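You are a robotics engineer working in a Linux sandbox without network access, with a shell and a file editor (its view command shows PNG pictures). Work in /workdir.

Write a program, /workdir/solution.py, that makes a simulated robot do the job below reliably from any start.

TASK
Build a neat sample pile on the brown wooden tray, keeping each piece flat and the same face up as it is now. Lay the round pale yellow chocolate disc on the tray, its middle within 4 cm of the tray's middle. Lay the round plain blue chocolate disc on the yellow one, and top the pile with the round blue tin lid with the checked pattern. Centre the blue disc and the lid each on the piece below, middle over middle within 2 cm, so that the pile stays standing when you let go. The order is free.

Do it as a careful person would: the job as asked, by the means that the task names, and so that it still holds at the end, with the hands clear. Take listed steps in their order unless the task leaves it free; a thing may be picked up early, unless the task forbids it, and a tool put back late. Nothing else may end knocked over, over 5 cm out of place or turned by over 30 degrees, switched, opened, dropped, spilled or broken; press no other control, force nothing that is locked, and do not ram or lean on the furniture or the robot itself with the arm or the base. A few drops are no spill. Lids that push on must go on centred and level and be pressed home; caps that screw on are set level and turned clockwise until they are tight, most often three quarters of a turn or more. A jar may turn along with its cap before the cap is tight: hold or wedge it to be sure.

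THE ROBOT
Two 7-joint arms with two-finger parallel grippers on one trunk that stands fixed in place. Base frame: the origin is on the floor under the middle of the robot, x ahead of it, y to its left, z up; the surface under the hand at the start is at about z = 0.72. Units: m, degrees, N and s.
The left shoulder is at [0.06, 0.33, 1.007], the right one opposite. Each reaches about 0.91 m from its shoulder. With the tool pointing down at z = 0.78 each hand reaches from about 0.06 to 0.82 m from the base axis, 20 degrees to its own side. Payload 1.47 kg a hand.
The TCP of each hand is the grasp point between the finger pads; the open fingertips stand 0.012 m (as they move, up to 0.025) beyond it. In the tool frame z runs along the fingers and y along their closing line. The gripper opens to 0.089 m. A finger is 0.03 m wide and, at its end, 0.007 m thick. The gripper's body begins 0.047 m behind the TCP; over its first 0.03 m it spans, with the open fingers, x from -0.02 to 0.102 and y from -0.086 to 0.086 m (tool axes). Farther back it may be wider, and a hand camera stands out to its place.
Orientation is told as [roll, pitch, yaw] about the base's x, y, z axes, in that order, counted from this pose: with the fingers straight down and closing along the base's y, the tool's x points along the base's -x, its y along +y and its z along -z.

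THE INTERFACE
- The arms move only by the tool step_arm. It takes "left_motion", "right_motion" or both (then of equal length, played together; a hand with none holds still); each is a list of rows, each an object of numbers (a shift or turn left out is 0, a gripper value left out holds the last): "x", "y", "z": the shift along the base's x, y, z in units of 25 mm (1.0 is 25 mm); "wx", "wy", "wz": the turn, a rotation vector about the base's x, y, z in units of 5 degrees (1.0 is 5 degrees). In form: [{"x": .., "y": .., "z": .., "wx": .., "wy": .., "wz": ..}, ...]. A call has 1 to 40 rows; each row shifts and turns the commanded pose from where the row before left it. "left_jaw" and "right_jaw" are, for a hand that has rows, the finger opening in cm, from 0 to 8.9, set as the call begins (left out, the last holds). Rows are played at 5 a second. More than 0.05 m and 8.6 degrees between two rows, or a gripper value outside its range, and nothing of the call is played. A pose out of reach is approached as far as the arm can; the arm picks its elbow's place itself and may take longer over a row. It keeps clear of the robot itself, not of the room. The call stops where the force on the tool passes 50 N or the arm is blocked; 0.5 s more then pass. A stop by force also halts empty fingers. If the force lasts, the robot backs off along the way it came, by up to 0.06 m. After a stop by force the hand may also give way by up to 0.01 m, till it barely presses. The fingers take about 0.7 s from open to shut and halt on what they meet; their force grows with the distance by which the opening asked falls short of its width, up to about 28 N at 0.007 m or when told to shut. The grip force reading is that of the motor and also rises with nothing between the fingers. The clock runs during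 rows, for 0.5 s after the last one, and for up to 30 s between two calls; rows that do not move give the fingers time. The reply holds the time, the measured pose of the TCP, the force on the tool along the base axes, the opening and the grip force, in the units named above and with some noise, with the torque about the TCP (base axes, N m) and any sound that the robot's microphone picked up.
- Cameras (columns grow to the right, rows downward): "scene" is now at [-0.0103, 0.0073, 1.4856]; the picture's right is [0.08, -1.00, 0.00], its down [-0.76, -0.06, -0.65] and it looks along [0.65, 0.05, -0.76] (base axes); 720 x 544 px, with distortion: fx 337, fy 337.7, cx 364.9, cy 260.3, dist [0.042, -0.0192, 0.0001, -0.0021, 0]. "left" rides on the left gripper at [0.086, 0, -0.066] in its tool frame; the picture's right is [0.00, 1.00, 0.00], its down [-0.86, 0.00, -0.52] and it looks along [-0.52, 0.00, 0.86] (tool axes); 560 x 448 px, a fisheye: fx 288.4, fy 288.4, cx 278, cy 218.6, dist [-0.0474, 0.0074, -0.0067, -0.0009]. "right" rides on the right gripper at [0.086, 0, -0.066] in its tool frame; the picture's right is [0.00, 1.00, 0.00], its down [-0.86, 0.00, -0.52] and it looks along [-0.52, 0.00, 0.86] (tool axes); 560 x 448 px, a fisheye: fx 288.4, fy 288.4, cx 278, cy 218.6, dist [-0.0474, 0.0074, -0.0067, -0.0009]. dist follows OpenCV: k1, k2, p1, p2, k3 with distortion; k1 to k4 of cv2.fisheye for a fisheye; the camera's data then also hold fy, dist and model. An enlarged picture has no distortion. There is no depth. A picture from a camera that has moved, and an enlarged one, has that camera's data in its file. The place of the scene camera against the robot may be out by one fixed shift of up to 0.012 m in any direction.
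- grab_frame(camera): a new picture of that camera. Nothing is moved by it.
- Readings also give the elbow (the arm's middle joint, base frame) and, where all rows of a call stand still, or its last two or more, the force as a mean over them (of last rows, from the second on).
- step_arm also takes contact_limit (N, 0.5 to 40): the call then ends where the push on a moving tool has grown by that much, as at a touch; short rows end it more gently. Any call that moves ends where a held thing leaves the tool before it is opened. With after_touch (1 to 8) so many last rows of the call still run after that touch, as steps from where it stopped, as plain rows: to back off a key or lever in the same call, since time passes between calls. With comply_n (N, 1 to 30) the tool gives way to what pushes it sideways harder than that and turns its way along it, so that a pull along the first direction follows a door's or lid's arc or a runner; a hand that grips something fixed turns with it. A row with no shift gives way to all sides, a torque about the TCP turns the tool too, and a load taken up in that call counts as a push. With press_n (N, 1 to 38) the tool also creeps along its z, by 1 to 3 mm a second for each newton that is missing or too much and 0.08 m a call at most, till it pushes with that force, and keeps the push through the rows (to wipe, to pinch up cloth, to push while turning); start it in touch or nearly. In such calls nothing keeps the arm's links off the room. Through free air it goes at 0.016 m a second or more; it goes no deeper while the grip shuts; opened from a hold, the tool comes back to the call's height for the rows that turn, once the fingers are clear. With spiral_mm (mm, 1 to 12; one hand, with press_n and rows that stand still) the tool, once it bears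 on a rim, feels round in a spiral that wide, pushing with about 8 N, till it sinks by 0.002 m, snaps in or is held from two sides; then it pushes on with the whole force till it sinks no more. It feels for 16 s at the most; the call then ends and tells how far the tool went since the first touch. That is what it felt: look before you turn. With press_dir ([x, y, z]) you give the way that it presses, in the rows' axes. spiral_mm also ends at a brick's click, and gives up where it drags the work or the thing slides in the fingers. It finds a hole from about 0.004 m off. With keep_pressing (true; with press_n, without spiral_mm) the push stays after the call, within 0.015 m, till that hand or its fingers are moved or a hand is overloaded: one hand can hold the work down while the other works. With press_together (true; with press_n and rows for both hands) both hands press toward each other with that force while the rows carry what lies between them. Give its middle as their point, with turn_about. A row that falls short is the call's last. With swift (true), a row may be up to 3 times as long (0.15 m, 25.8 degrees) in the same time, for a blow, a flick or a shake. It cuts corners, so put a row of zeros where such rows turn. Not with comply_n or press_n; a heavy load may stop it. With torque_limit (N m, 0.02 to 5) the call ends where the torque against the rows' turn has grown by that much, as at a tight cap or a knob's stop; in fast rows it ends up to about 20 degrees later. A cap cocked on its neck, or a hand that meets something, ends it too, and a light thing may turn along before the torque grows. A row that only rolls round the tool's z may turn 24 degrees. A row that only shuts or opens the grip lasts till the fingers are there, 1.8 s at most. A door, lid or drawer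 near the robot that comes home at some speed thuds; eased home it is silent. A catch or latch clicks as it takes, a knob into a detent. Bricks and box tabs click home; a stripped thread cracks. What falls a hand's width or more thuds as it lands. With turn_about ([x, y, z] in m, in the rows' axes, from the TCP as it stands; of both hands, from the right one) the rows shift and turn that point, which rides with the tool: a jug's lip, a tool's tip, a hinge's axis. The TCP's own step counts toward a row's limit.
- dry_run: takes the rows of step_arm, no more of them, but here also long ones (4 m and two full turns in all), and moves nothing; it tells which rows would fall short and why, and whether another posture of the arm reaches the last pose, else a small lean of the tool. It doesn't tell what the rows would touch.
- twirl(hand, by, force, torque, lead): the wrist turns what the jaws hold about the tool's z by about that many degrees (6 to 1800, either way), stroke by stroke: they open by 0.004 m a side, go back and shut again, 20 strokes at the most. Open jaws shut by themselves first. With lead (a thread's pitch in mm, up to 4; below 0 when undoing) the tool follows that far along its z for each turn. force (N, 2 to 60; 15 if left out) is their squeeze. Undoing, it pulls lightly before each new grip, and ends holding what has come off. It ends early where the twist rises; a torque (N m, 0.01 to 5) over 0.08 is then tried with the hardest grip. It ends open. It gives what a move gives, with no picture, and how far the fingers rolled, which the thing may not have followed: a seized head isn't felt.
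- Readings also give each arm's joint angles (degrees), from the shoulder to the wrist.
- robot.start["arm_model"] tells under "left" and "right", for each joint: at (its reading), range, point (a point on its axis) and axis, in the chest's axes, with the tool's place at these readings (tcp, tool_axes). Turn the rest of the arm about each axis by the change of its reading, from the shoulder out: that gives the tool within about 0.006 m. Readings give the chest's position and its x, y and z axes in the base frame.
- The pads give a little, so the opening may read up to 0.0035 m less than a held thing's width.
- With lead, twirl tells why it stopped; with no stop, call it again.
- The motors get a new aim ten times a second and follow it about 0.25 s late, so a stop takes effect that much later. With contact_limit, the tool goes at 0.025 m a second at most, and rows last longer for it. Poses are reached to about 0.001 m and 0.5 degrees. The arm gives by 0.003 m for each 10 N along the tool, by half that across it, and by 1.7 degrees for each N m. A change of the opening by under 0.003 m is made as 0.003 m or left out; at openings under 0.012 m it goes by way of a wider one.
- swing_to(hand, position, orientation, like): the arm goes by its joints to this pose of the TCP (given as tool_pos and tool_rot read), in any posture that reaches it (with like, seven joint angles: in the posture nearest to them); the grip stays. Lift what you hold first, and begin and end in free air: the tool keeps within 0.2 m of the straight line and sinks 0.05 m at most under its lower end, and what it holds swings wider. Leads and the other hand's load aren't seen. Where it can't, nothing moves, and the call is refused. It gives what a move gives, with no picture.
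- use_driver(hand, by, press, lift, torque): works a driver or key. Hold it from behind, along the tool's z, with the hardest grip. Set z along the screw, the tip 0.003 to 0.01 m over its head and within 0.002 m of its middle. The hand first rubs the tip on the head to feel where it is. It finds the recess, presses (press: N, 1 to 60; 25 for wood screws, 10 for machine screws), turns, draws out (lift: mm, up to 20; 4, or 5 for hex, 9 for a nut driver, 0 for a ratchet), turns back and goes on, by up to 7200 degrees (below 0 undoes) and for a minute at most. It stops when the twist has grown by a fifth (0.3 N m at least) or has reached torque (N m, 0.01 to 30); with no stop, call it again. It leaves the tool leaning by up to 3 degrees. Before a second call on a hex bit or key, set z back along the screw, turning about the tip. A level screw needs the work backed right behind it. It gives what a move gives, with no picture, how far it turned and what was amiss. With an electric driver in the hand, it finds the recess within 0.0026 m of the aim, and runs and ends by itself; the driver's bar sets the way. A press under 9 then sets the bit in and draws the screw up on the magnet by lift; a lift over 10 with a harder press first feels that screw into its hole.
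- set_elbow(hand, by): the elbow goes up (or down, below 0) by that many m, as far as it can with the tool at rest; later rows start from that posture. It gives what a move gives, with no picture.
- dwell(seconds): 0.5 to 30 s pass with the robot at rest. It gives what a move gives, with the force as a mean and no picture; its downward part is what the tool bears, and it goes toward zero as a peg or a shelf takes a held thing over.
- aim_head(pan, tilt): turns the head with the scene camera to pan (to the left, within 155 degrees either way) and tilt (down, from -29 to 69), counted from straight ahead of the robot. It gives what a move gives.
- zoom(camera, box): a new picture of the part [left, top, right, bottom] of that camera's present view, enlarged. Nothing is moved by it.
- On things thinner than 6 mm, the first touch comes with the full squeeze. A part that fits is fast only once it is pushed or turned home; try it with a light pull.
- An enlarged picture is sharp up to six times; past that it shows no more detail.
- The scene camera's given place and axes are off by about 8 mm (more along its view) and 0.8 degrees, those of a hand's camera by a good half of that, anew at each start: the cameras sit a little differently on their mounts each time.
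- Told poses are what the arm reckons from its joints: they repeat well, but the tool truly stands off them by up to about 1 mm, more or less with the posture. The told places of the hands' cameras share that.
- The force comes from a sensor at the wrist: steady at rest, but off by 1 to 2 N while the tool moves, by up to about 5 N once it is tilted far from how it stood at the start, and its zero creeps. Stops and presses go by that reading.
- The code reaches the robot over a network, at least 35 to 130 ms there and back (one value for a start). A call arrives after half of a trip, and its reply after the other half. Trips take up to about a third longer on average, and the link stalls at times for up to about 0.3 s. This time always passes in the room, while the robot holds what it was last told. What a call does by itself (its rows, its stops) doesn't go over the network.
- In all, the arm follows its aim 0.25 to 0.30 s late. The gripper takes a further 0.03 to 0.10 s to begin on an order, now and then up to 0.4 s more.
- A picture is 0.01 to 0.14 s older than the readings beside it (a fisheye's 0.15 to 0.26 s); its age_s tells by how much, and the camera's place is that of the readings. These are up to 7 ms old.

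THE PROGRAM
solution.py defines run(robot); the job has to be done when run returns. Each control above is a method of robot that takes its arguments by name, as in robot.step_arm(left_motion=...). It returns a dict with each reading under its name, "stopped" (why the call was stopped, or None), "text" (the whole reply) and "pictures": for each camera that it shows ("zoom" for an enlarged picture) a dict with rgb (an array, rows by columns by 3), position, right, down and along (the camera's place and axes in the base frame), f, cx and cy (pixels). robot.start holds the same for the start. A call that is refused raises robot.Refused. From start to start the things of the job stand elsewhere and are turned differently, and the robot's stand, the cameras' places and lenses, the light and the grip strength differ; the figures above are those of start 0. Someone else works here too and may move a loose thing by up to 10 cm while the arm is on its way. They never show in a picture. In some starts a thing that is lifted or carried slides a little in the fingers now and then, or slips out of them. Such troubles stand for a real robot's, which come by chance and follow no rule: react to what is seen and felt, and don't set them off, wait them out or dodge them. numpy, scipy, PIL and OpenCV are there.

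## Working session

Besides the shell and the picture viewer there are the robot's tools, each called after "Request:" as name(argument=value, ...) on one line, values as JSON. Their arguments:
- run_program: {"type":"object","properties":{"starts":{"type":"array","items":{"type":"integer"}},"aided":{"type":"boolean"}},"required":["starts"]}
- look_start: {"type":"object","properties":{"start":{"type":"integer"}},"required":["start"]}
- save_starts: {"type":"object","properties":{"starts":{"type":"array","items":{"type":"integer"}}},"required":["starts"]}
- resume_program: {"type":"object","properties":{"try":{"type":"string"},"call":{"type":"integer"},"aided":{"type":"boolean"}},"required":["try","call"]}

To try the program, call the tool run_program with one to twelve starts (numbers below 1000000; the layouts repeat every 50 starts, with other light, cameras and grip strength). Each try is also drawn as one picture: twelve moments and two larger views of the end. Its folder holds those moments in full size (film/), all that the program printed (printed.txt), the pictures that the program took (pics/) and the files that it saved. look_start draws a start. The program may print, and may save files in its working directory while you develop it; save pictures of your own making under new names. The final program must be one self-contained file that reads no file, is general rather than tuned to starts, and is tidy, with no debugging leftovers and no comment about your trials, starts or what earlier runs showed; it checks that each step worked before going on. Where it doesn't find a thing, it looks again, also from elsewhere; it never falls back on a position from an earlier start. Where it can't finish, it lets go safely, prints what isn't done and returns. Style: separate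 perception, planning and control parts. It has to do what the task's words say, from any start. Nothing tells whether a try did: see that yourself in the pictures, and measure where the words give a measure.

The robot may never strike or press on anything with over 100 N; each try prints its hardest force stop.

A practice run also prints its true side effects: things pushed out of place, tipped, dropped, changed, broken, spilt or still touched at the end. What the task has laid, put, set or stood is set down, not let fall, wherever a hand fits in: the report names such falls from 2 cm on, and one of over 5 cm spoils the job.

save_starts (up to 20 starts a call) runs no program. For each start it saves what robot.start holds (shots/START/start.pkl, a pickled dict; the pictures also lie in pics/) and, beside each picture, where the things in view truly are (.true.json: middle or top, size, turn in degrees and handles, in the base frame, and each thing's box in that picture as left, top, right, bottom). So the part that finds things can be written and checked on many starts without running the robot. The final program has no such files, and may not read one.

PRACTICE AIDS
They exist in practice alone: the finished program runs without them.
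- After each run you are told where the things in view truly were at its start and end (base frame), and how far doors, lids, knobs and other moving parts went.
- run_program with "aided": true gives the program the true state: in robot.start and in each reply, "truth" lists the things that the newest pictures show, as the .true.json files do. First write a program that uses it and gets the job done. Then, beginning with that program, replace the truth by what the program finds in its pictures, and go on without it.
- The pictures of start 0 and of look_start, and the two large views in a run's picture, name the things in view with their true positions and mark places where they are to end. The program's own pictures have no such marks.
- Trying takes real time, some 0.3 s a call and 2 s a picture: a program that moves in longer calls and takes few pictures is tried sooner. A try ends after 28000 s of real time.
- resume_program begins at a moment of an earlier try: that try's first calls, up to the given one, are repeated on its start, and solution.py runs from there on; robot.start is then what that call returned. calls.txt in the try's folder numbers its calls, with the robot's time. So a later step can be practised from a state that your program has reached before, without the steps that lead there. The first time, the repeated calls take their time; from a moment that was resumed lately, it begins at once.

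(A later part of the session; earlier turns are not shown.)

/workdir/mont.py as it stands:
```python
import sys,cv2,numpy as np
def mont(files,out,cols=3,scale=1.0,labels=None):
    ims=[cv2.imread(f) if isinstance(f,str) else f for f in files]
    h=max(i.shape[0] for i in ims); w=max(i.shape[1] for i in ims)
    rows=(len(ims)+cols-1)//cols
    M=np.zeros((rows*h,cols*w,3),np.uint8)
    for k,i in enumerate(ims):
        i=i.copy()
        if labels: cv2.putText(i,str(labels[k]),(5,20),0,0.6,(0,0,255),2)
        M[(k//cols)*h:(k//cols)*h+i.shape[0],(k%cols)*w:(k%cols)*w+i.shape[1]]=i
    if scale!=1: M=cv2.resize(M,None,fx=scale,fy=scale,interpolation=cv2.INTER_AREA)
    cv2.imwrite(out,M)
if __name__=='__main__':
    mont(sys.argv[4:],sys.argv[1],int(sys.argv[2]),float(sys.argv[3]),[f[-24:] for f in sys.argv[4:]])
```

View /workdir/tmp/m0.png

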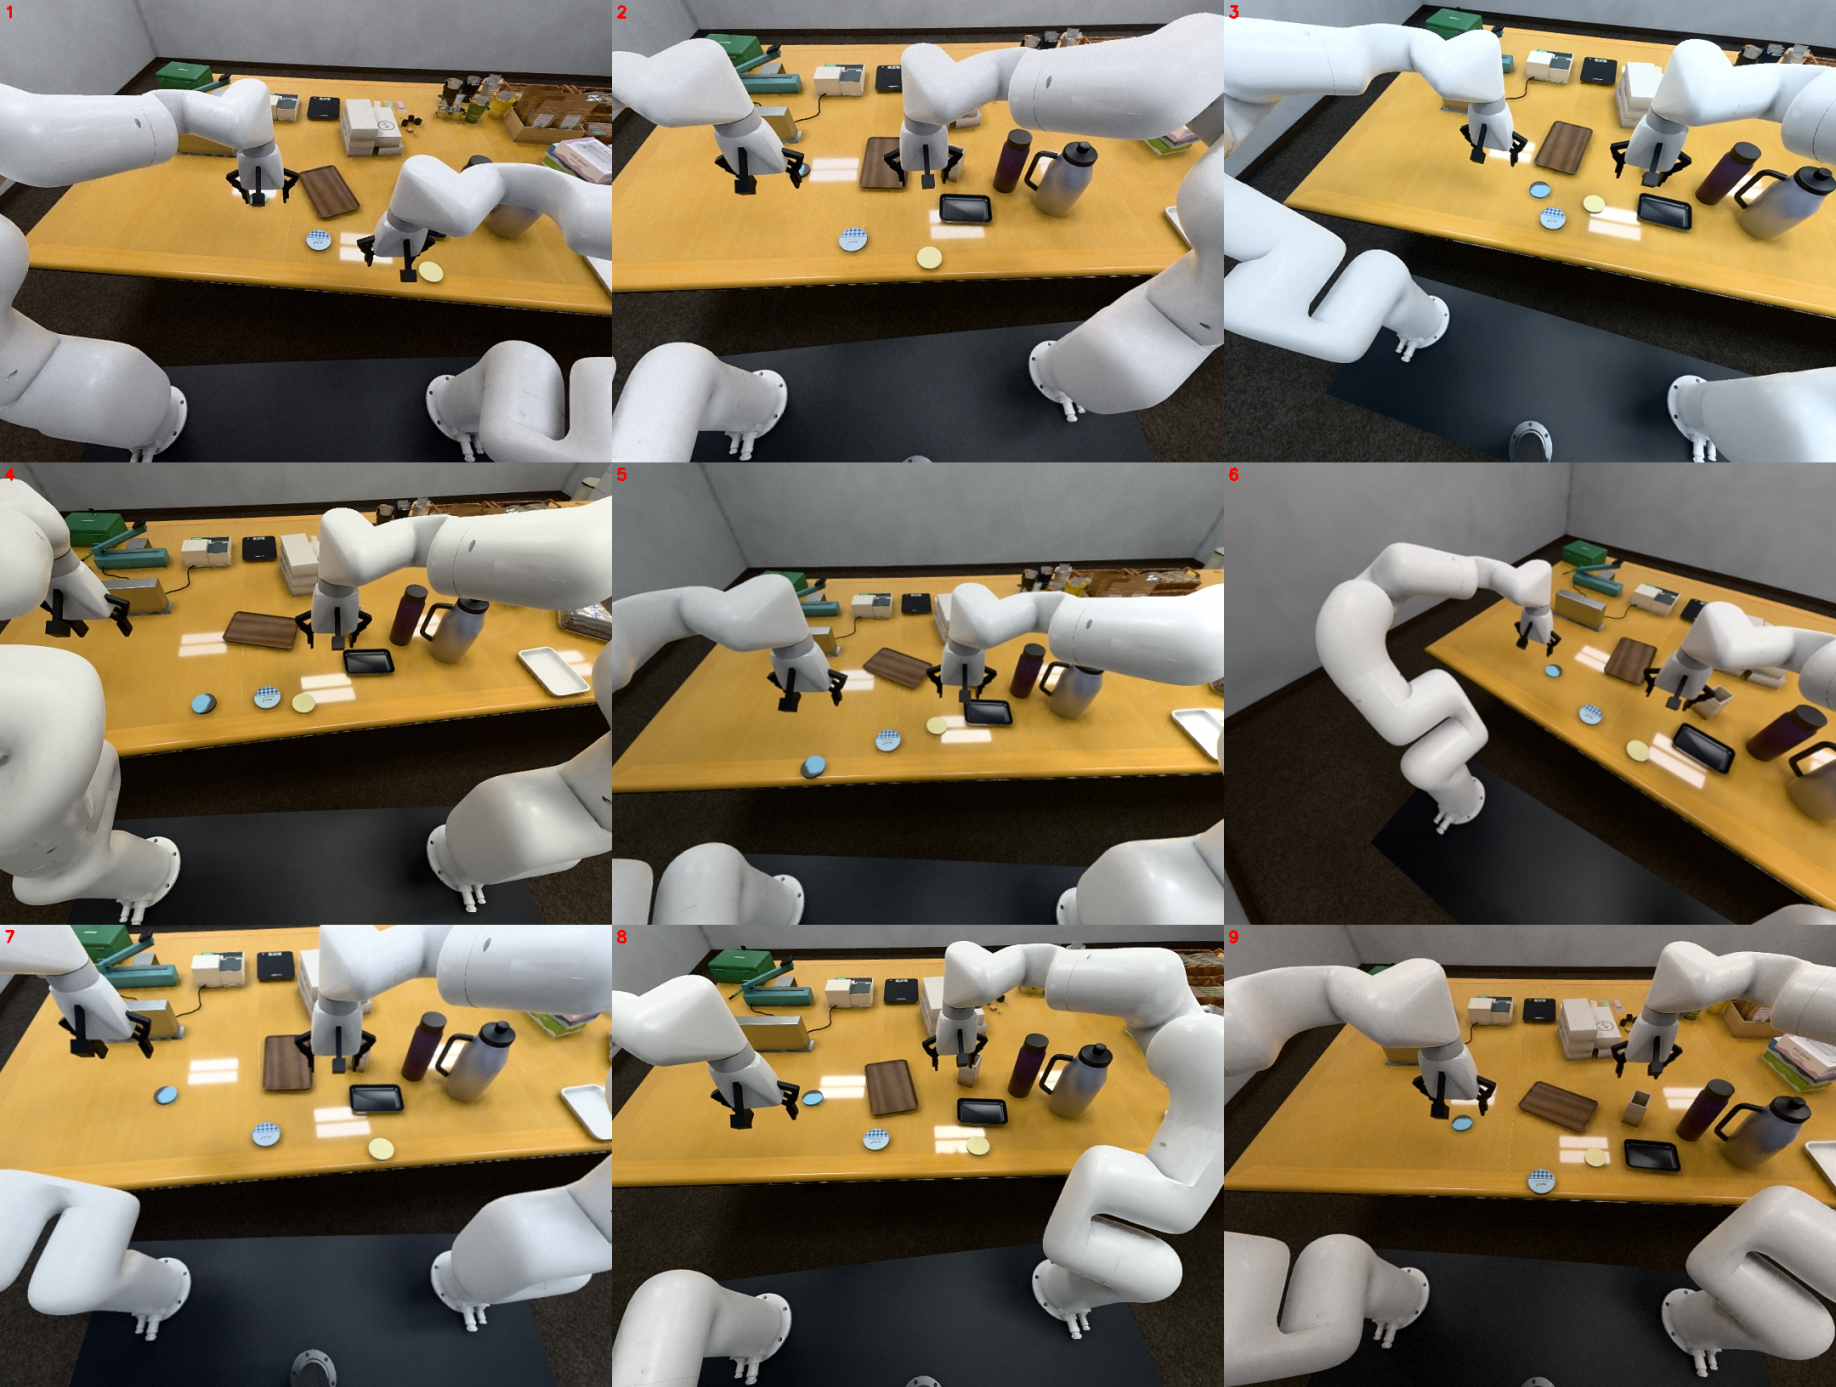

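View /workdir/tmp/m1.png

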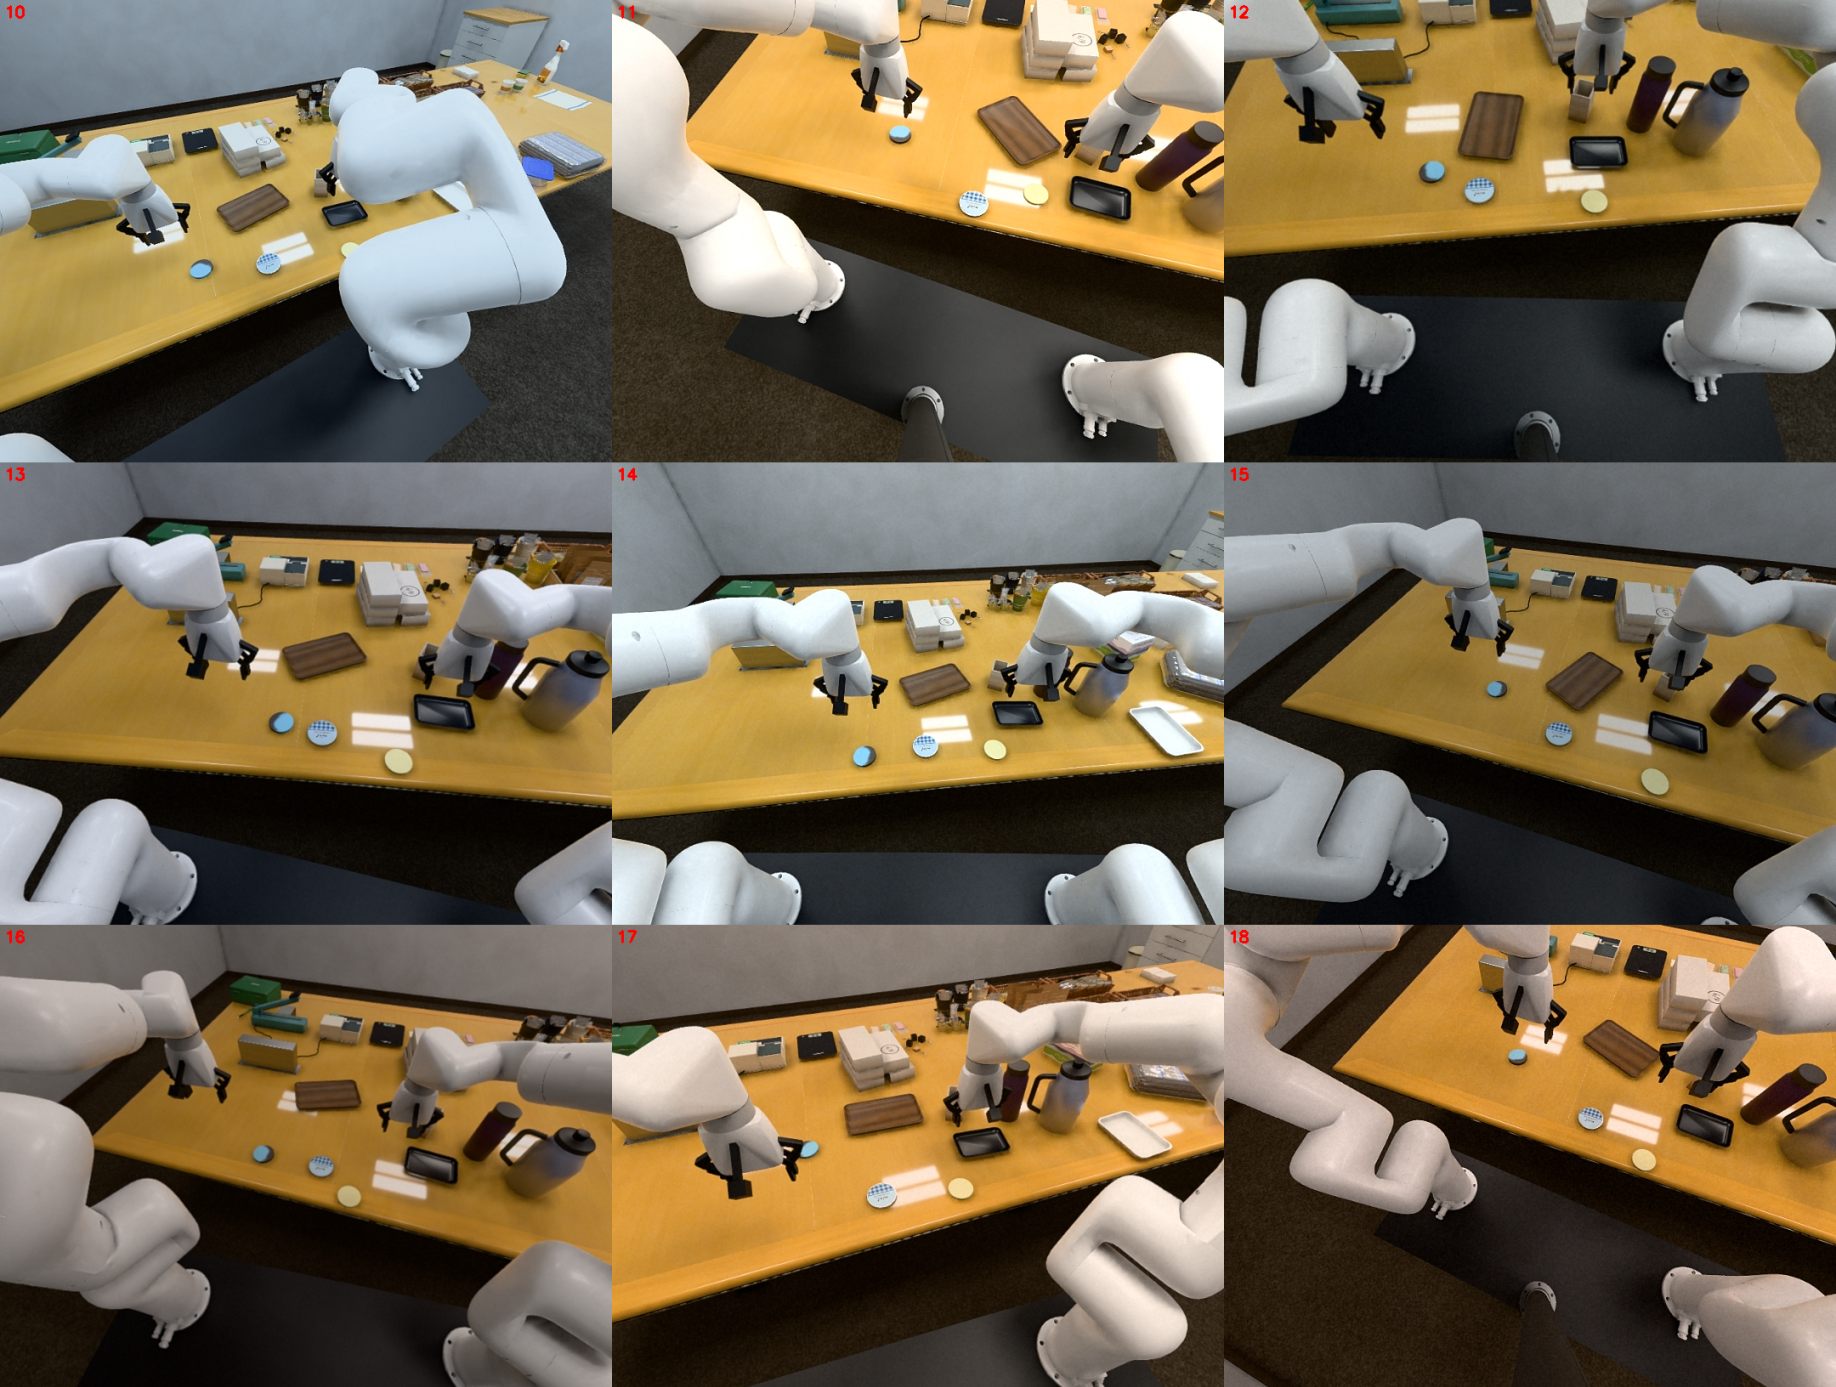

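View /workdir/tmp/m2.png

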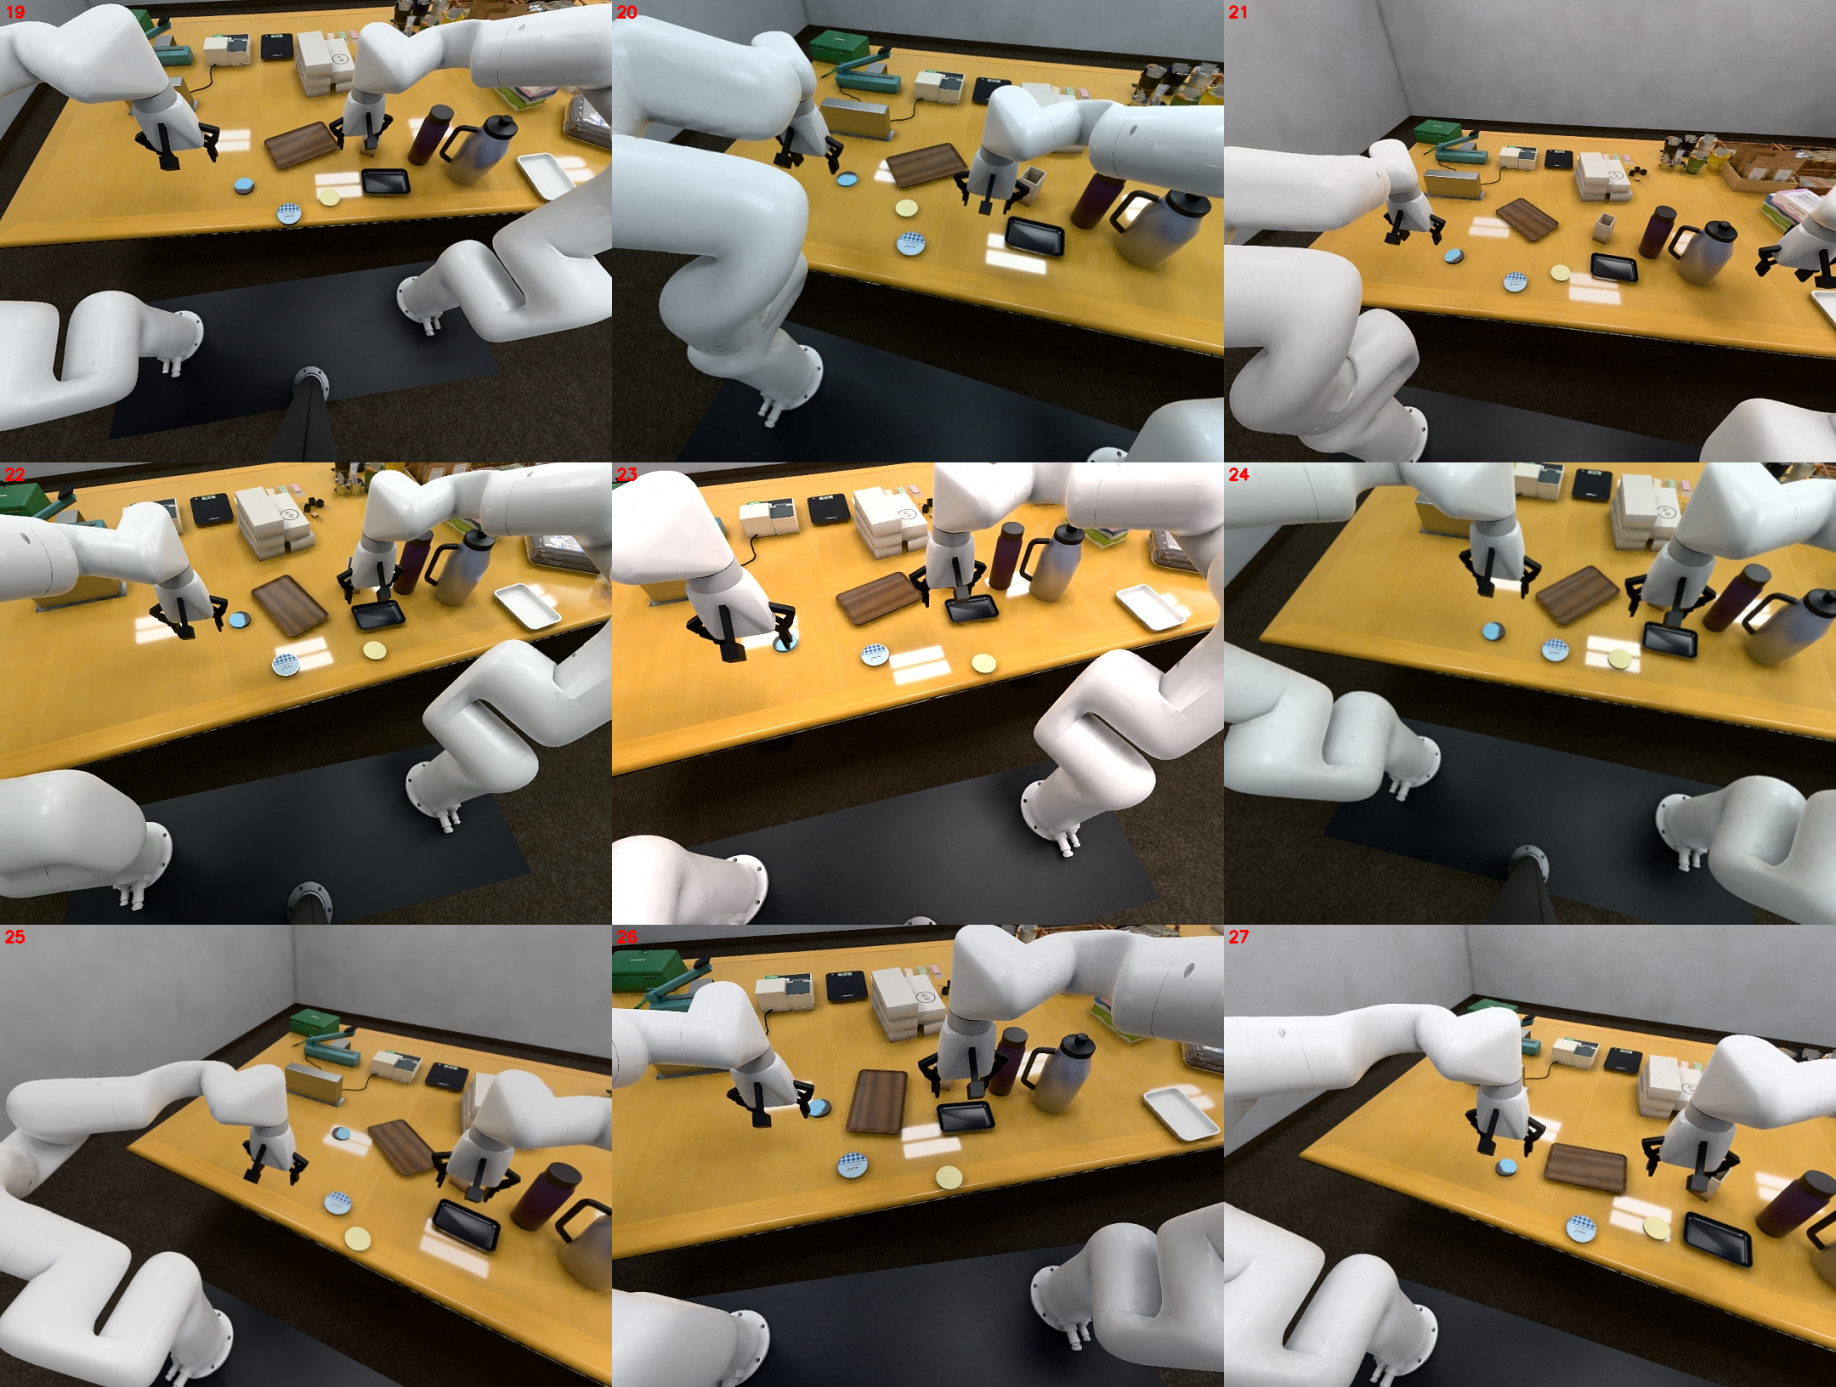

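```bash
cd /workdir; cat > solution.py <<'E'
import numpy as np, pickle
from scipy.spatial.transform import Rotation as Rot
R0=np.diag([-1.,1,-1])
def rmat(rpy): return Rot.from_euler('xyz',rpy,degrees=True).as_matrix()@R0
def att(h,p):
    h,p=np.radians([h,p])
    x=np.array([np.cos(p)*np.cos(h),np.cos(p)*np.sin(h),np.sin(p)]); z=np.array([np.sin(p)*np.cos(h),np.sin(p)*np.sin(h),-np.cos(p)])
    return np.c_[x,np.cross(z,x),z]
class A:
    def __init__(s,robot): s.r=robot; s.last=robot.start
    def pose(s,h): return np.array(s.last[h+'_tool_pos']),rmat(s.last[h+'_tool_rot'])
    def rows(s,h,p=None,R=None,step=0.03,ang=7,rv=None):
        p0,Rc=s.pose(h)
        d=np.zeros(3) if p is None else np.array(p)-p0
        w=np.zeros(3) if R is None else Rot.from_matrix(R@Rc.T).as_rotvec(degrees=True)
        if rv is not None: w=np.array(rv,float)
        n=int(max(1,np.ceil(np.linalg.norm(d)/step),np.ceil(np.linalg.norm(w)/ang)))
        return [dict(zip(['x','y','z','wx','wy','wz'],map(float,np.r_[d/n/0.025,w/n/5])))]*n
    def go(s,h,p=None,R=None,step=0.03,jaw=None,rv=None,**k):
        if jaw is not None: k[h+'_jaw']=jaw
        s.last=s.r.step_arm(**{h+'_motion':s.rows(h,p,R,step,rv=rv)},**k)
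        L=s.last
        print('go',h,None if p is None else np.round(p,4),'->',L[h+'_tool_pos'],L[h+'_tool_rot'],'F',L[h+'_contact_force'],'op',L[h+'_opening'],L[h+'_finger_force'],'j',L[h+'_joint angles'],L['stopped'],'t',L['t'],list(L.get('pictures',{})))
        return L
def run(robot):
    a=A(robot)
    print(robot.start['truth'])
    L=a.go('right',[0.45,-0.35,1.05]); print(L['text']); print(L.keys())
    a.go('left',[0.5,0.3,1.0],rv=[0,0,170])
    L=robot.aim_head(pan=0,tilt=50); print(L['text'])
    L=robot.grab_frame(camera='scene'); print(L['text'],L.keys())
    a.go('left',[0.55,0.3,0.80],att(0,0))
    print(robot.dry_run(left_motion=a.rows('left',[0.9,0.3,0.76],att(0,0)))['text'])
    print(robot.dry_run(left_motion=a.rows('left',[0.9,0.3,0.76],att(0,45)))['text'])
    robot.grab_frame(camera='left')
    for jaw in (8.9,8.5,8.0,7.3,6.0):
        a.go('left',[0.55,0.3,0.752],att(0,0),jaw=jaw)
        a.go('left',[0.55,0.3,0.725],att(0,0),step=0.001,contact_limit=3)
        print(robot.dwell(seconds=0.5)['left_contact_force'])
        a.go('left',[0.55,0.3,0.752],att(0,0))
    for ph in (20,30,45):
        a.go('left',[0.6,0.3,0.77],att(0,ph),jaw=8.9)
        a.go('left',[0.6,0.3,0.75],att(0,ph),jaw=8.9)
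        a.go('left',[0.6,0.3,0.725],att(0,ph),step=0.001,contact_limit=3)
        print(robot.dwell(seconds=0.5)['left_contact_force'])
        a.go('left',[0.6,0.3,0.76],att(0,ph))
    robot.grab_frame(camera='left')
    robot.grab_frame(camera='scene')
    L=robot.zoom(camera='left',box=[60,230,260,430]); print(L['text'],{k:(v if k!='rgb' else v.shape) for k,v in L['pictures']['zoom'].items()})
    a.go('left',[0.55,0.3,0.85],att(0,30))
    a.go('left',[0.442,0.15,0.80],att(-25,30))
    robot.grab_frame(camera='left')
    a.go('left',[0.442,0.15,0.85],att(-25,30))
    a.go('left',[0.497,-0.09,0.82],att(-45,30))
    robot.grab_frame(camera='left')
    a.go('left',[0.377,-0.158,0.78],att(-55,30))
    robot.grab_frame(camera='left')
    L=robot.zoom(camera='left',box=[150,130,410,390])
    a.go('left',[0.377-0.05,-0.158+0.07,0.78],att(-55,0))
    a.go('left',[0.377+0.05,-0.158-0.07,0.77],att(-55,0))
    robot.grab_frame(camera='left')
    a.go('left',[0.45,0.1,0.9],att(-25,0))
E
```

```text
(no output)
```

Request:
run_program(starts=[0], aided=true)

```text
start 0: the program ran to its end; ended at 88 s after 59 calls; force stops 0; side effects: none; picture: runs/003_start0/film.png
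truly, at the start (base frame, m): chocolate disc middle [0.497, -0.09, 0.725], turned -34.0 degrees; walnut tray top [0.867, -0.165, 0.729], turned -173.0 degrees; chocolate disc middle [0.442, 0.15, 0.725], turned 170.0 degrees; tin lid middle [0.377, -0.158, 0.725], turned 96.0 degrees; wooden pen holder middle [0.682, -0.458, 0.77], turned 70.0 degrees; coin dish middle [0.516, -0.501, 0.728], turned 91.0 degrees; flask cap middle [0.635, -0.641, 0.919], turned 96.0 degrees
truly, at the end (base frame, m): chocolate disc middle [0.497, -0.09, 0.725], turned -34.0 degrees; walnut tray top [0.867, -0.165, 0.729], turned -173.0 degrees; chocolate disc middle [0.442, 0.15, 0.725], turned 170.0 degrees; tin lid middle [0.377, -0.158, 0.725], turned 96.0 degrees; coin dish middle [0.516, -0.501, 0.728], turned 91.0 degrees; flask cap middle [0.635, -0.641, 0.919], turned 96.0 degrees; wooden pen holder middle [0.682, -0.458, 0.77], turned 70.0 degrees; tea flask middle [0.635, -0.641, 0.822], turned 96.0 degrees
 []
go left [0.6  0.3  0.77] -> [0.6, 0.2999, 0.7705] [0.0, 45.1, 179.9] F [0.2, 0.2, -0.7] op 0.089 0.0 j [6.9, 33.0, -1.4, 141.6, 5.4, -39.7, 0.3] None t 64.6 []
go left [0.6  0.3  0.75] -> [0.6003, 0.3005, 0.7495] [0.0, 45.2, 179.9] F [-0.3, 0.3, -0.6] op 0.089 0.1 j [6.6, 37.4, -1.3, 140.0, 5.0, -42.5, 0.7] None t 65.5 []
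go left [0.6   0.3   0.725] -> [0.6004, 0.3006, 0.7393] [0.0, 45.2, 179.9] F [-0.2, 0.1, -0.3] op 0.089 0.3 j [6.4, 39.5, -1.2, 139.0, 4.8, -43.7, 0.9] stopped in row 13 (left hand): the force on the tool changed by as much as was asked; the commanded pose now lies on the row's line, as far along as the tool got t 68.8 []
[-0.2, 0.1, -0.5]
go left [0.6  0.3  0.76] -> [0.5994, 0.2997, 0.7602] [0.0, 44.9, -179.7] F [0.0, 0.3, -0.9] op 0.089 0.0 j [7.1, 34.9, -1.4, 140.9, 5.9, -40.6, 0.5] None t 70.8 []
0.92 times; it has an f, cx and cy of its own {'position': array([0.6133, 0.2981, 0.8669]), 'right': array([ 0.0052, -1.    ,  0.0016]), 'down': array([-0.9715, -0.0054, -0.237 ]), 'along': array([ 2.370e-01, -4.000e-04, -9.715e-01]), 'f': 266.0, 'cx': 570.3, 'cy': -10.7, 'age_s': 0.246, 'rgb': (560, 560, 3)}
go left [0.55 0.3  0.85] -> [0.5505, 0.2999, 0.8497] [0.1, 30.2, -179.9] F [0.1, 0.4, -0.5] op 0.089 0.0 j [40.4, 6.0, -33.1, 147.7, 16.0, -2.8, -7.9] None t 72.8 []
go left [0.442 0.15  0.8  ] -> [0.4419, 0.1504, 0.7997] [-0.4, 29.8, 154.6] F [0.0, -0.5, -0.8] op 0.089 0.1 j [25.7, 5.9, 0.3, 161.4, 2.4, -17.1, -1.8] None t 74.9 []
go left [0.442 0.15  0.85 ] -> [0.4416, 0.1496, 0.851] [0.2, 30.0, 155.2] F [0.1, -0.1, -0.4] op 0.089 0.1 j [24.9, -6.7, 1.8, 161.6, 6.0, -4.9, -4.2] None t 76.2 []
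go left [ 0.497 -0.09   0.82 ] -> [0.4987, -0.0897, 0.8196] [0.0, 29.7, 135.1] F [0.0, 0.4, -0.7] op 0.089 0.1 j [16.9, 29.0, 22.8, 118.7, -50.1, 7.3, 37.7] None t 78.8 []
go left [ 0.377 -0.158  0.78 ] -> [0.3767, -0.1581, 0.7809] [-0.1, 30.2, 125.0] F [-0.1, -0.3, -0.9] op 0.089 0.0 j [43.8, 30.0, 5.6, 120.3, -69.1, -0.7, 62.2] None t 80.6 []
go left [ 0.327 -0.088  0.78 ] -> [0.3265, -0.0879, 0.7788] [0.2, -0.1, 125.1] F [0.1, -0.1, -0.7] op 0.089 0.1 j [17.6, 28.8, 40.7, 121.2, -28.8, 40.0, 22.6] None t 82.6 []
go left [ 0.427 -0.228  0.77 ] -> [0.4265, -0.228, 0.7693] [-0.1, -0.1, 125.0] F [0.3, 0.1, -0.6] op 0.089 0.1 j [36.7, 57.7, 32.1, 70.0, -31.1, 60.8, 16.8] None t 84.6 []
go left [0.45 0.1  0.9 ] -> [0.4511, 0.1001, 0.9008] [0.0, 0.3, 154.9] F [0.3, 0.2, -0.3] op 0.089 0.1 j [-6.6, 1.7, 37.2, 126.9, -1.3, 51.4, 6.4] None t 88.0 []
```

```bash
cd /workdir; ls runs/003_start0 runs/003_start0/pics; cut -c1-330 runs/003_start0/printed.txt | grep -v '^\(left\|right\)_\|^chest\|^head' | head -70
```

```text
runs/003_start0:
calls.txt
film
film.png
pics
printed.txt
solution.py

runs/003_start0/pics:
000_left.json
000_left.png
000_right.json
000_right.png
000_scene.json
000_scene.png
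005_scene.json
005_scene.png
009_left.json
009_left.png
053_left.json
053_left.png
054_scene.json
054_scene.png
055_zoom.json
055_zoom.png
058_left.json
058_left.png
062_left.json
062_left.png
064_left.json
064_left.png
065_zoom.json
065_zoom.png
069_left.json
069_left.png
[{'name': 'chocolate disc', 'centre': [0.497, -0.09, 0.725], 'size': [0.073, 0.073, 0.01], 'yaw': -34.0, 'tilt': 0, 'foot_top_z': [0.72, 0.73]}, {'name': 'walnut tray', 'top': [0.867, -0.165, 0.729], 'size': [0.15, 0.25], 'yaw': -173.0}, {'name': 'chocolate disc', 'centre': [0.442, 0.15, 0.725], 'size': [0.073, 0.073, 0.01], 'ya
go right [ 0.45 -0.35  1.05] -> [0.4499, -0.3494, 1.0502] [0.0, -0.1, 0.1] F [-0.1, 0.4, -0.2] op 0.089 0.1 j [75.4, -42.0, -56.6, 118.7, -34.1, 88.0, -151.8] None t 1.6 []
t: 1.6
right joints allow a turn about the tool's z of: [360.0, -50.0]
dict_keys(['stopped', 'text', 't', 'left_tool_pos', 'left_tool_rot', 'left_contact_force', 'left_torque', 'left_opening', 'left_finger_force', 'left_joint angles', 'left_elbow', 'right_tool_pos', 'right_tool_rot', 'right_contact_force', 'right_torque', 'right_opening', 'right_finger_force', 'right_joint angles', 'right_elbow', "
go left [0.5 0.3 1. ] -> [0.4999, 0.3015, 0.999] [0.2, -0.2, 169.9] F [-0.2, -0.1, -0.2] op 0.089 0.0 j [12.2, -6.5, -8.2, 118.7, -0.8, 68.0, -5.7] None t 7.3 []
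t: 8.5
taken dict_keys(['stopped', 'text', 'taken', 'truth', 'pictures'])
go left [0.55 0.3  0.8 ] -> [0.5505, 0.2992, 0.8003] [0.0, 0.4, 180.0] F [-0.2, 0.2, 0.0] op 0.089 0.0 j [11.0, 18.5, -7.5, 123.6, 3.8, 37.8, 0.8] None t 10.7 []
left hand would fall short: row 9, 10, 11, 12 (row 9: the arm is stretched; short by 0.029 m and 0.0 degrees; no clear posture reaches the last pose from here)
every row is in reach
go left [0.55  0.3   0.752] -> [0.5495, 0.3002, 0.7513] [0.0, -0.1, 180.0] F [0.0, 0.0, 0.0] op 0.089 0.0 j [10.1, 25.0, -6.5, 123.8, 5.3, 31.5, -0.3] None t 12.2 []
go left [0.55  0.3   0.725] -> [0.55, 0.2999, 0.7323] [0.0, 0.0, 180.0] F [0.0, 0.0, -0.1] op 0.089 0.0 j [9.8, 27.8, -6.0, 123.6, 5.8, 28.9, -0.6] stopped in row 21 (left hand): the force on the tool changed by as much as was asked; the commanded pose now lies on the row's line, as far along as the tool got t 17.1 []
[-0.1, 0.0, -0.1]
go left [0.55  0.3   0.752] -> [0.5495, 0.3005, 0.7518] [0.0, 0.0, 180.0] F [0.1, 0.1, -0.2] op 0.089 0.0 j [10.1, 24.9, -6.5, 123.9, 5.2, 31.5, -0.3] None t 19.2 []
go left [0.55  0.3   0.752] -> [0.5506, 0.2992, 0.7519] [0.0, 0.0, 180.0] F [0.0, 0.1, -0.1] op 0.0848 0.1 j [10.1, 25.1, -6.4, 123.6, 5.2, 31.6, -0.1] None t 20.6 []
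go left [0.55  0.3   0.725] -> [0.5502, 0.3002, 0.7337] [0.0, 0.0, 180.0] F [0.2, 0.0, 0.3] op 0.0848 0.3 j [9.7, 27.6, -6.0, 123.6, 5.7, 29.1, -0.6] stopped in row 20 (left hand): the force on the tool changed by as much as was asked; the commanded pose now lies on the row's line, as far along as the tool got t 25.2 []
[0.0, -0.1, 0.1]
go left [0.55  0.3   0.752] -> [0.55, 0.2992, 0.7524] [0.0, 0.0, 180.0] F [0.0, 0.1, 0.0] op 0.0848 0.1 j [10.1, 24.9, -6.4, 123.8, 5.1, 31.6, -0.1] None t 27.5 []
go left [0.55  0.3   0.752] -> [0.5501, 0.3002, 0.7523] [0.0, 0.0, 180.0] F [0.1, 0.1, 0.0] op 0.08 0.1 j [10.0, 24.9, -6.4, 123.8, 5.1, 31.6, -0.2] None t 28.5 []
go left [0.55  0.3   0.725] -> [0.5503, 0.3001, 0.7356] [0.0, 0.0, 180.0] F [0.1, 0.0, 0.2] op 0.08 0.3 j [9.7, 27.3, -6.0, 123.6, 5.6, 29.4, -0.5] stopped in row 19 (left hand): the force on the tool changed by as much as was asked; the commanded pose now lies on the row's line, as far along as the tool got t 32.9 []
[0.0, -0.1, 0.2]
go left [0.55  0.3   0.752] -> [0.549, 0.2999, 0.7519] [0.0, 0.0, -180.0] F [-0.3, 0.0, -0.1] op 0.08 0.0 j [10.0, 24.9, -6.3, 124.0, 5.1, 31.4, -0.1] None t 34.9 []
go left [0.55  0.3   0.752] -> [0.5505, 0.2999, 0.7519] [0.0, 0.0, 180.0] F [0.0, 0.1, -0.1] op 0.073 0.1 j [9.9, 25.0, -6.3, 123.7, 5.1, 31.6, -0.1] None t 35.8 []
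go left [0.55  0.3   0.725] -> [0.5506, 0.2998, 0.7381] [0.0, 0.0, 180.0] F [0.0, 0.2, 0.1] op 0.073 0.2 j [9.7, 27.1, -6.0, 123.5, 5.5, 29.7, -0.4] stopped in row 16 (left hand): the force on the tool changed by as much as was asked; the commanded pose now lies on the row's line, as far along as the tool got t 39.6 []
[0.1, 0.1, 0.1]
go left [0.55  0.3   0.752] -> [0.55, 0.3008, 0.7521] [0.0, 0.0, -180.0] F [0.0, 0.1, -0.3] op 0.073 0.0 j [9.8, 24.9, -6.3, 123.8, 5.1, 31.5, -0.2] None t 41.6 []
go left [0.55  0.3   0.752] -> [0.5505, 0.3, 0.7511] [0.0, 0.0, -180.0] F [0.0, 0.2, -0.3] op 0.0602 0.2 j [9.9, 25.1, -6.2, 123.7, 5.1, 31.4, -0.1] None t 42.6 []
go left [0.55  0.3   0.725] -> [0.5506, 0.2996, 0.7412] [0.0, 0.0, -180.0] F [0.0, 0.0, 0.1] op 0.0602 0.0 j [9.7, 26.6, -6.0, 123.6, 5.3, 30.1, -0.2] stopped in row 13 (left hand): the force on the tool changed by as much as was asked; the commanded pose now lies on the row's line, as far along as the tool got t 45.8 []
[0.1, 0.1, -0.2]
go left [0.55  0.3   0.752] -> [0.5494, 0.2997, 0.7517] [0.0, 0.0, -180.0] F [0.1, 0.2, -0.3] op 0.0602 0.0 j [9.9, 24.9, -6.2, 123.9, 5.0, 31.4, 0.0] None t 47.8 []
go left [0.6  0.3  0.77] -> [0.5999, 0.3001, 0.7702] [0.0, 19.9, 180.0] F [-0.2, -0.2, -0.6] op 0.089 0.2 j [9.7, 24.4, -5.5, 130.2, 5.8, 5.7, -0.6] None t 49.0 []
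go left [0.6  0.3  0.75] -> [0.6011, 0.3003, 0.7499] [0.0, 19.9, -179.9] F [-0.1, 0.1, -0.5] op 0.089 0.1 j [8.8, 27.8, -4.4, 129.5, 6.3, 3.0, -1.0] None t 49.9 []
go left [0.6   0.3   0.725] -> [0.6009, 0.3002, 0.7368] [0.0, 19.9, 180.0] F [0.1, 0.1, 0.0] op 0.089 0.1 j [8.3, 29.9, -3.8, 129.1, 6.4, 1.2, -1.1] stopped in row 16 (left hand): the force on the tool changed by as much as was asked; the commanded pose now lies on the row's line, as far along as the tool got t 53.7 []
[0.1, 0.2, -0.1]
go left [0.6  0.3  0.76] -> [0.5993, 0.2999, 0.7604] [0.0, 19.9, 180.0] F [-0.1, 0.0, -0.4] op 0.089 0.1 j [9.3, 25.9, -5.0, 130.2, 6.0, 4.2, -0.8] None t 55.9 []
go left [0.6  0.3  0.77] -> [0.5999, 0.3005, 0.7697] [0.0, 30.2, -179.9] F [-0.3, 0.0, -0.8] op 0.089 0.1 j [8.3, 25.8, -3.3, 136.8, 6.4, -12.7, -0.9] None t 56.9 []
go left [0.6  0.3  0.75] -> [0.6007, 0.2996, 0.7503] [0.0, 30.0, 180.0] F [0.0, 0.2, 0.0] op 0.089 0.1 j [7.6, 29.3, -2.6, 135.7, 6.2, -14.8, -0.7] None t 57.8 []
go left [0.6   0.3   0.725] -> [0.6006, 0.2995, 0.7381] [0.0, 29.8, 180.0] F [-0.2, 0.1, -0.5] op 0.089 0.1 j [7.2, 31.5, -2.1, 135.0, 6.0, -16.3, -0.6] stopped in row 14 (left hand): the force on the tool changed by as much as was asked; the commanded pose now lies on the row's line, as far along as the tool got t 61.2 []
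[-0.1, 0.3, -0.4]
go left [0.6  0.3  0.76] -> [0.5994, 0.3, 0.7603] [0.0, 29.8, -180.0] F [0.1, 0.3, -0.7] op 0.089 0.1 j [8.1, 27.4, -3.0, 136.3, 6.4, -13.4, -0.8] None t 63.4 []
go left [0.6  0.3  0.77] -> [0.6, 0.2999, 0.7705] [0.0, 45.1, 179.9] F [0.2, 0.2, -0.7] op 0.089 0.0 j [6.9, 33.0, -1.4, 141.6, 5.4, -39.7, 0.3] None t 64.6 []
go left [0.6  0.3  0.75] -> [0.6003, 0.3005, 0.7495] [0.0, 45.2, 179.9] F [-0.3, 0.3, -0.6] op 0.089 0.1 j [6.6, 37.4, -1.3, 140.0, 5.0, -42.5, 0.7] None t 65.5 []
go left [0.6   0.3   0.725] -> [0.6004, 0.3006, 0.7393] [0.0, 45.2, 179.9] F [-0.2, 0.1, -0.3] op 0.089 0.3 j [6.4, 39.5, -1.2, 139.0, 4.8, -43.7, 0.9] stopped in row 13 (left hand): the force on the tool changed by as much as was asked; the commanded pose now lies on the row's line, as far along as the tool got t 68.8 []
[-0.2, 0.1, -0.5]
go left [0.6  0.3  0.76] -> [0.5994, 0.2997, 0.7602] [0.0, 44.9, -179.7] F [0.0, 0.3, -0.9] op 0.089 0.0 j [7.1, 34.9, -1.4, 140.9, 5.9, -40.6, 0.5] None t 70.8 []
0.92 times; it has an f, cx and cy of its own {'position': array([0.6133, 0.2981, 0.8669]), 'right': array([ 0.0052, -1.    ,  0.0016]), 'down': array([-0.9715, -0.0054, -0.237 ]), 'along': array([ 2.370e-01, -4.000e-04, -9.715e-01]), 'f': 266.0, 'cx': 570.3, 'cy': -10.7, 'age_s': 0.246, 'rgb': (560, 560, 3)}
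go left [0.55 0.3  0.85] -> [0.5505, 0.2999, 0.8497] [0.1, 30.2, -179.9] F [0.1, 0.4, -0.5] op 0.089 0.0 j [40.4, 6.0, -33.1, 147.7, 16.0, -2.8, -7.9] None t 72.8 []
go left [0.442 0.15  0.8  ] -> [0.4419, 0.1504, 0.7997] [-0.4, 29.8, 154.6] F [0.0, -0.5, -0.8] op 0.089 0.1 j [25.7, 5.9, 0.3, 161.4, 2.4, -17.1, -1.8] None t 74.9 []
go left [0.442 0.15  0.85 ] -> [0.4416, 0.1496, 0.851] [0.2, 30.0, 155.2] F [0.1, -0.1, -0.4] op 0.089 0.1 j [24.9, -6.7, 1.8, 161.6, 6.0, -4.9, -4.2] None t 76.2 []
go left [ 0.497 -0.09   0.82 ] -> [0.4987, -0.0897, 0.8196] [0.0, 29.7, 135.1] F [0.0, 0.4, -0.7] op 0.089 0.1 j [16.9, 29.0, 22.8, 118.7, -50.1, 7.3, 37.7] None t 78.8 []
go left [ 0.377 -0.158  0.78 ] -> [0.3767, -0.1581, 0.7809] [-0.1, 30.2, 125.0] F [-0.1, -0.3, -0.9] op 0.089 0.0 j [43.8, 30.0, 5.6, 120.3, -69.1, -0.7, 62.2] None t 80.6 []
go left [ 0.327 -0.088  0.78 ] -> [0.3265, -0.0879, 0.7788] [0.2, -0.1, 125.1] F [0.1, -0.1, -0.7] op 0.089 0.1 j [17.6, 28.8, 40.7, 121.2, -28.8, 40.0, 22.6] None t 82.6 []
go left [ 0.427 -0.228  0.77 ] -> [0.4265, -0.228, 0.7693] [-0.1, -0.1, 125.0] F [0.3, 0.1, -0.6] op 0.089 0.1 j [36.7, 57.7, 32.1, 70.0, -31.1, 60.8, 16.8] None t 84.6 []
go left [0.45 0.1  0.9 ] -> [0.4511, 0.1001, 0.9008] [0.0, 0.3, 154.9] F [0.3, 0.2, -0.3] op 0.089 0.1 j [-6.6, 1.7, 37.2, 126.9, -1.3, 51.4, 6.4] None t 88.0 []
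```

View /workdir/runs/003_start0/film.png

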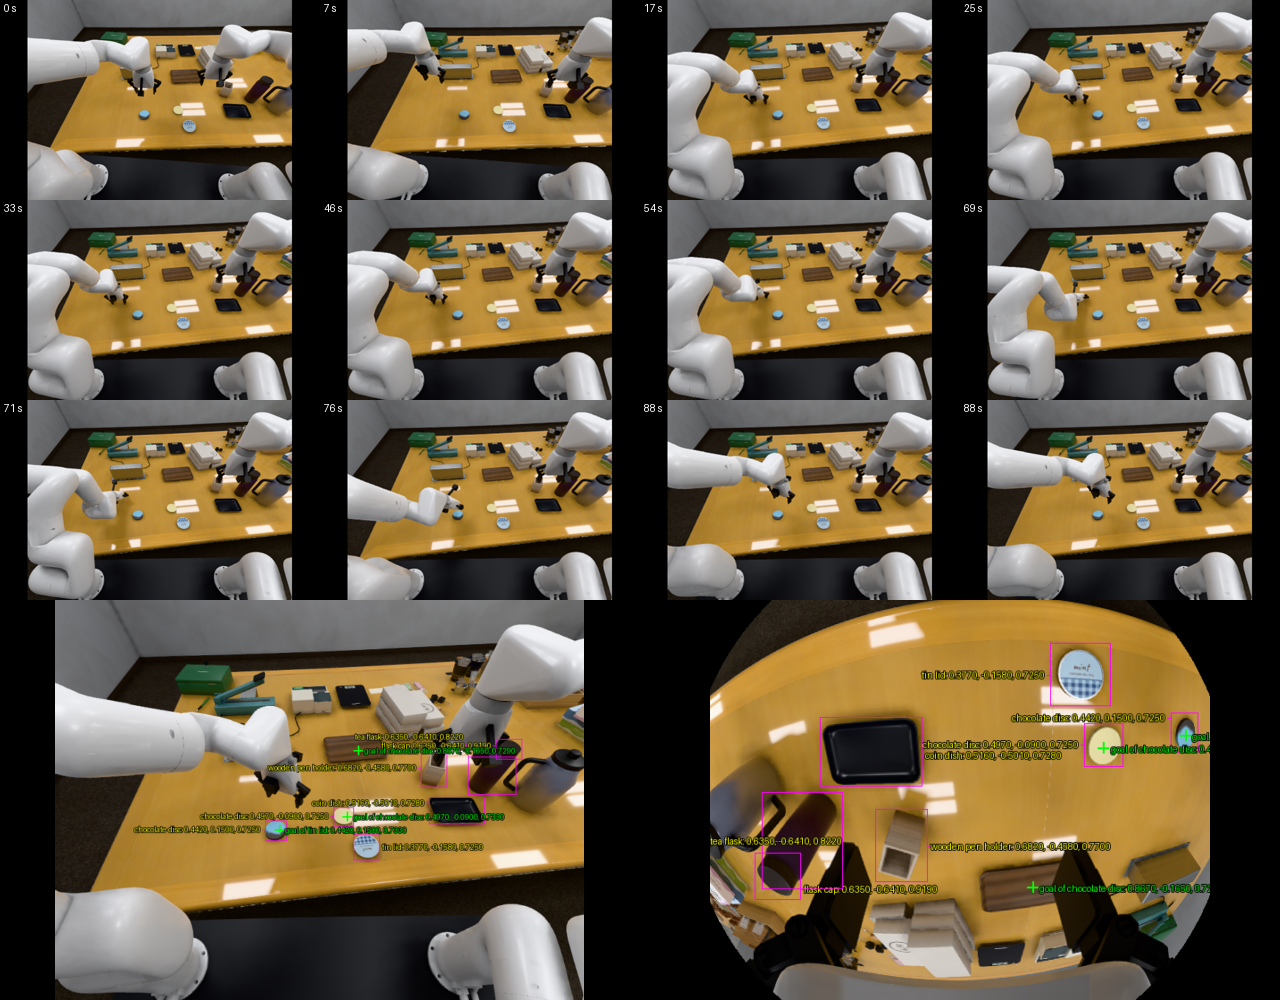

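```bash
cd /workdir; P=runs/003_start0/pics; python3 mont.py tmp/a.png 3 1.0 $P/053_left.png $P/058_left.png $P/062_left.png $P/064_left.png $P/065_zoom.png $P/069_left.png; cat $P/065_zoom.json; echo; cat $P/064_left.json; echo; head -12 runs/003_start0/calls.txt | cut -c1-200
```

```text
{"position": [0.3985, -0.1922, 0.8809], "right": [-0.8181, -0.575, -0.0001], "down": [-0.575, 0.818, 0.0163], "along": [-0.0093, 0.0134, -0.9999], "f": 481.2, "cx": 274.4, "cy": 178.5, "age_s": 0.243}
{"position": [0.3979, -0.1926, 0.8809], "right": [-0.8187, -0.5742, -0.0006], "down": [-0.5741, 0.8186, 0.0159], "along": [-0.0087, 0.0135, -0.9999], "f": 288.4, "cx": 278.0, "cy": 218.6, "fy": 288.4, "dist": [-0.0474, 0.0074, -0.0067, -0.0009], "model": "fisheye", "age_s": 0.247}
1 1.6 s step_arm
2 7.3 s step_arm
3 8.5 s aim_head
4 8.6 s grab_frame
5 10.7 s step_arm
6 10.8 s dry_run
7 11.0 s dry_run
8 11.1 s grab_frame
9 12.2 s step_arm
10 17.1 s step_arm
11 18.2 s dwell
12 19.2 s step_arm
```

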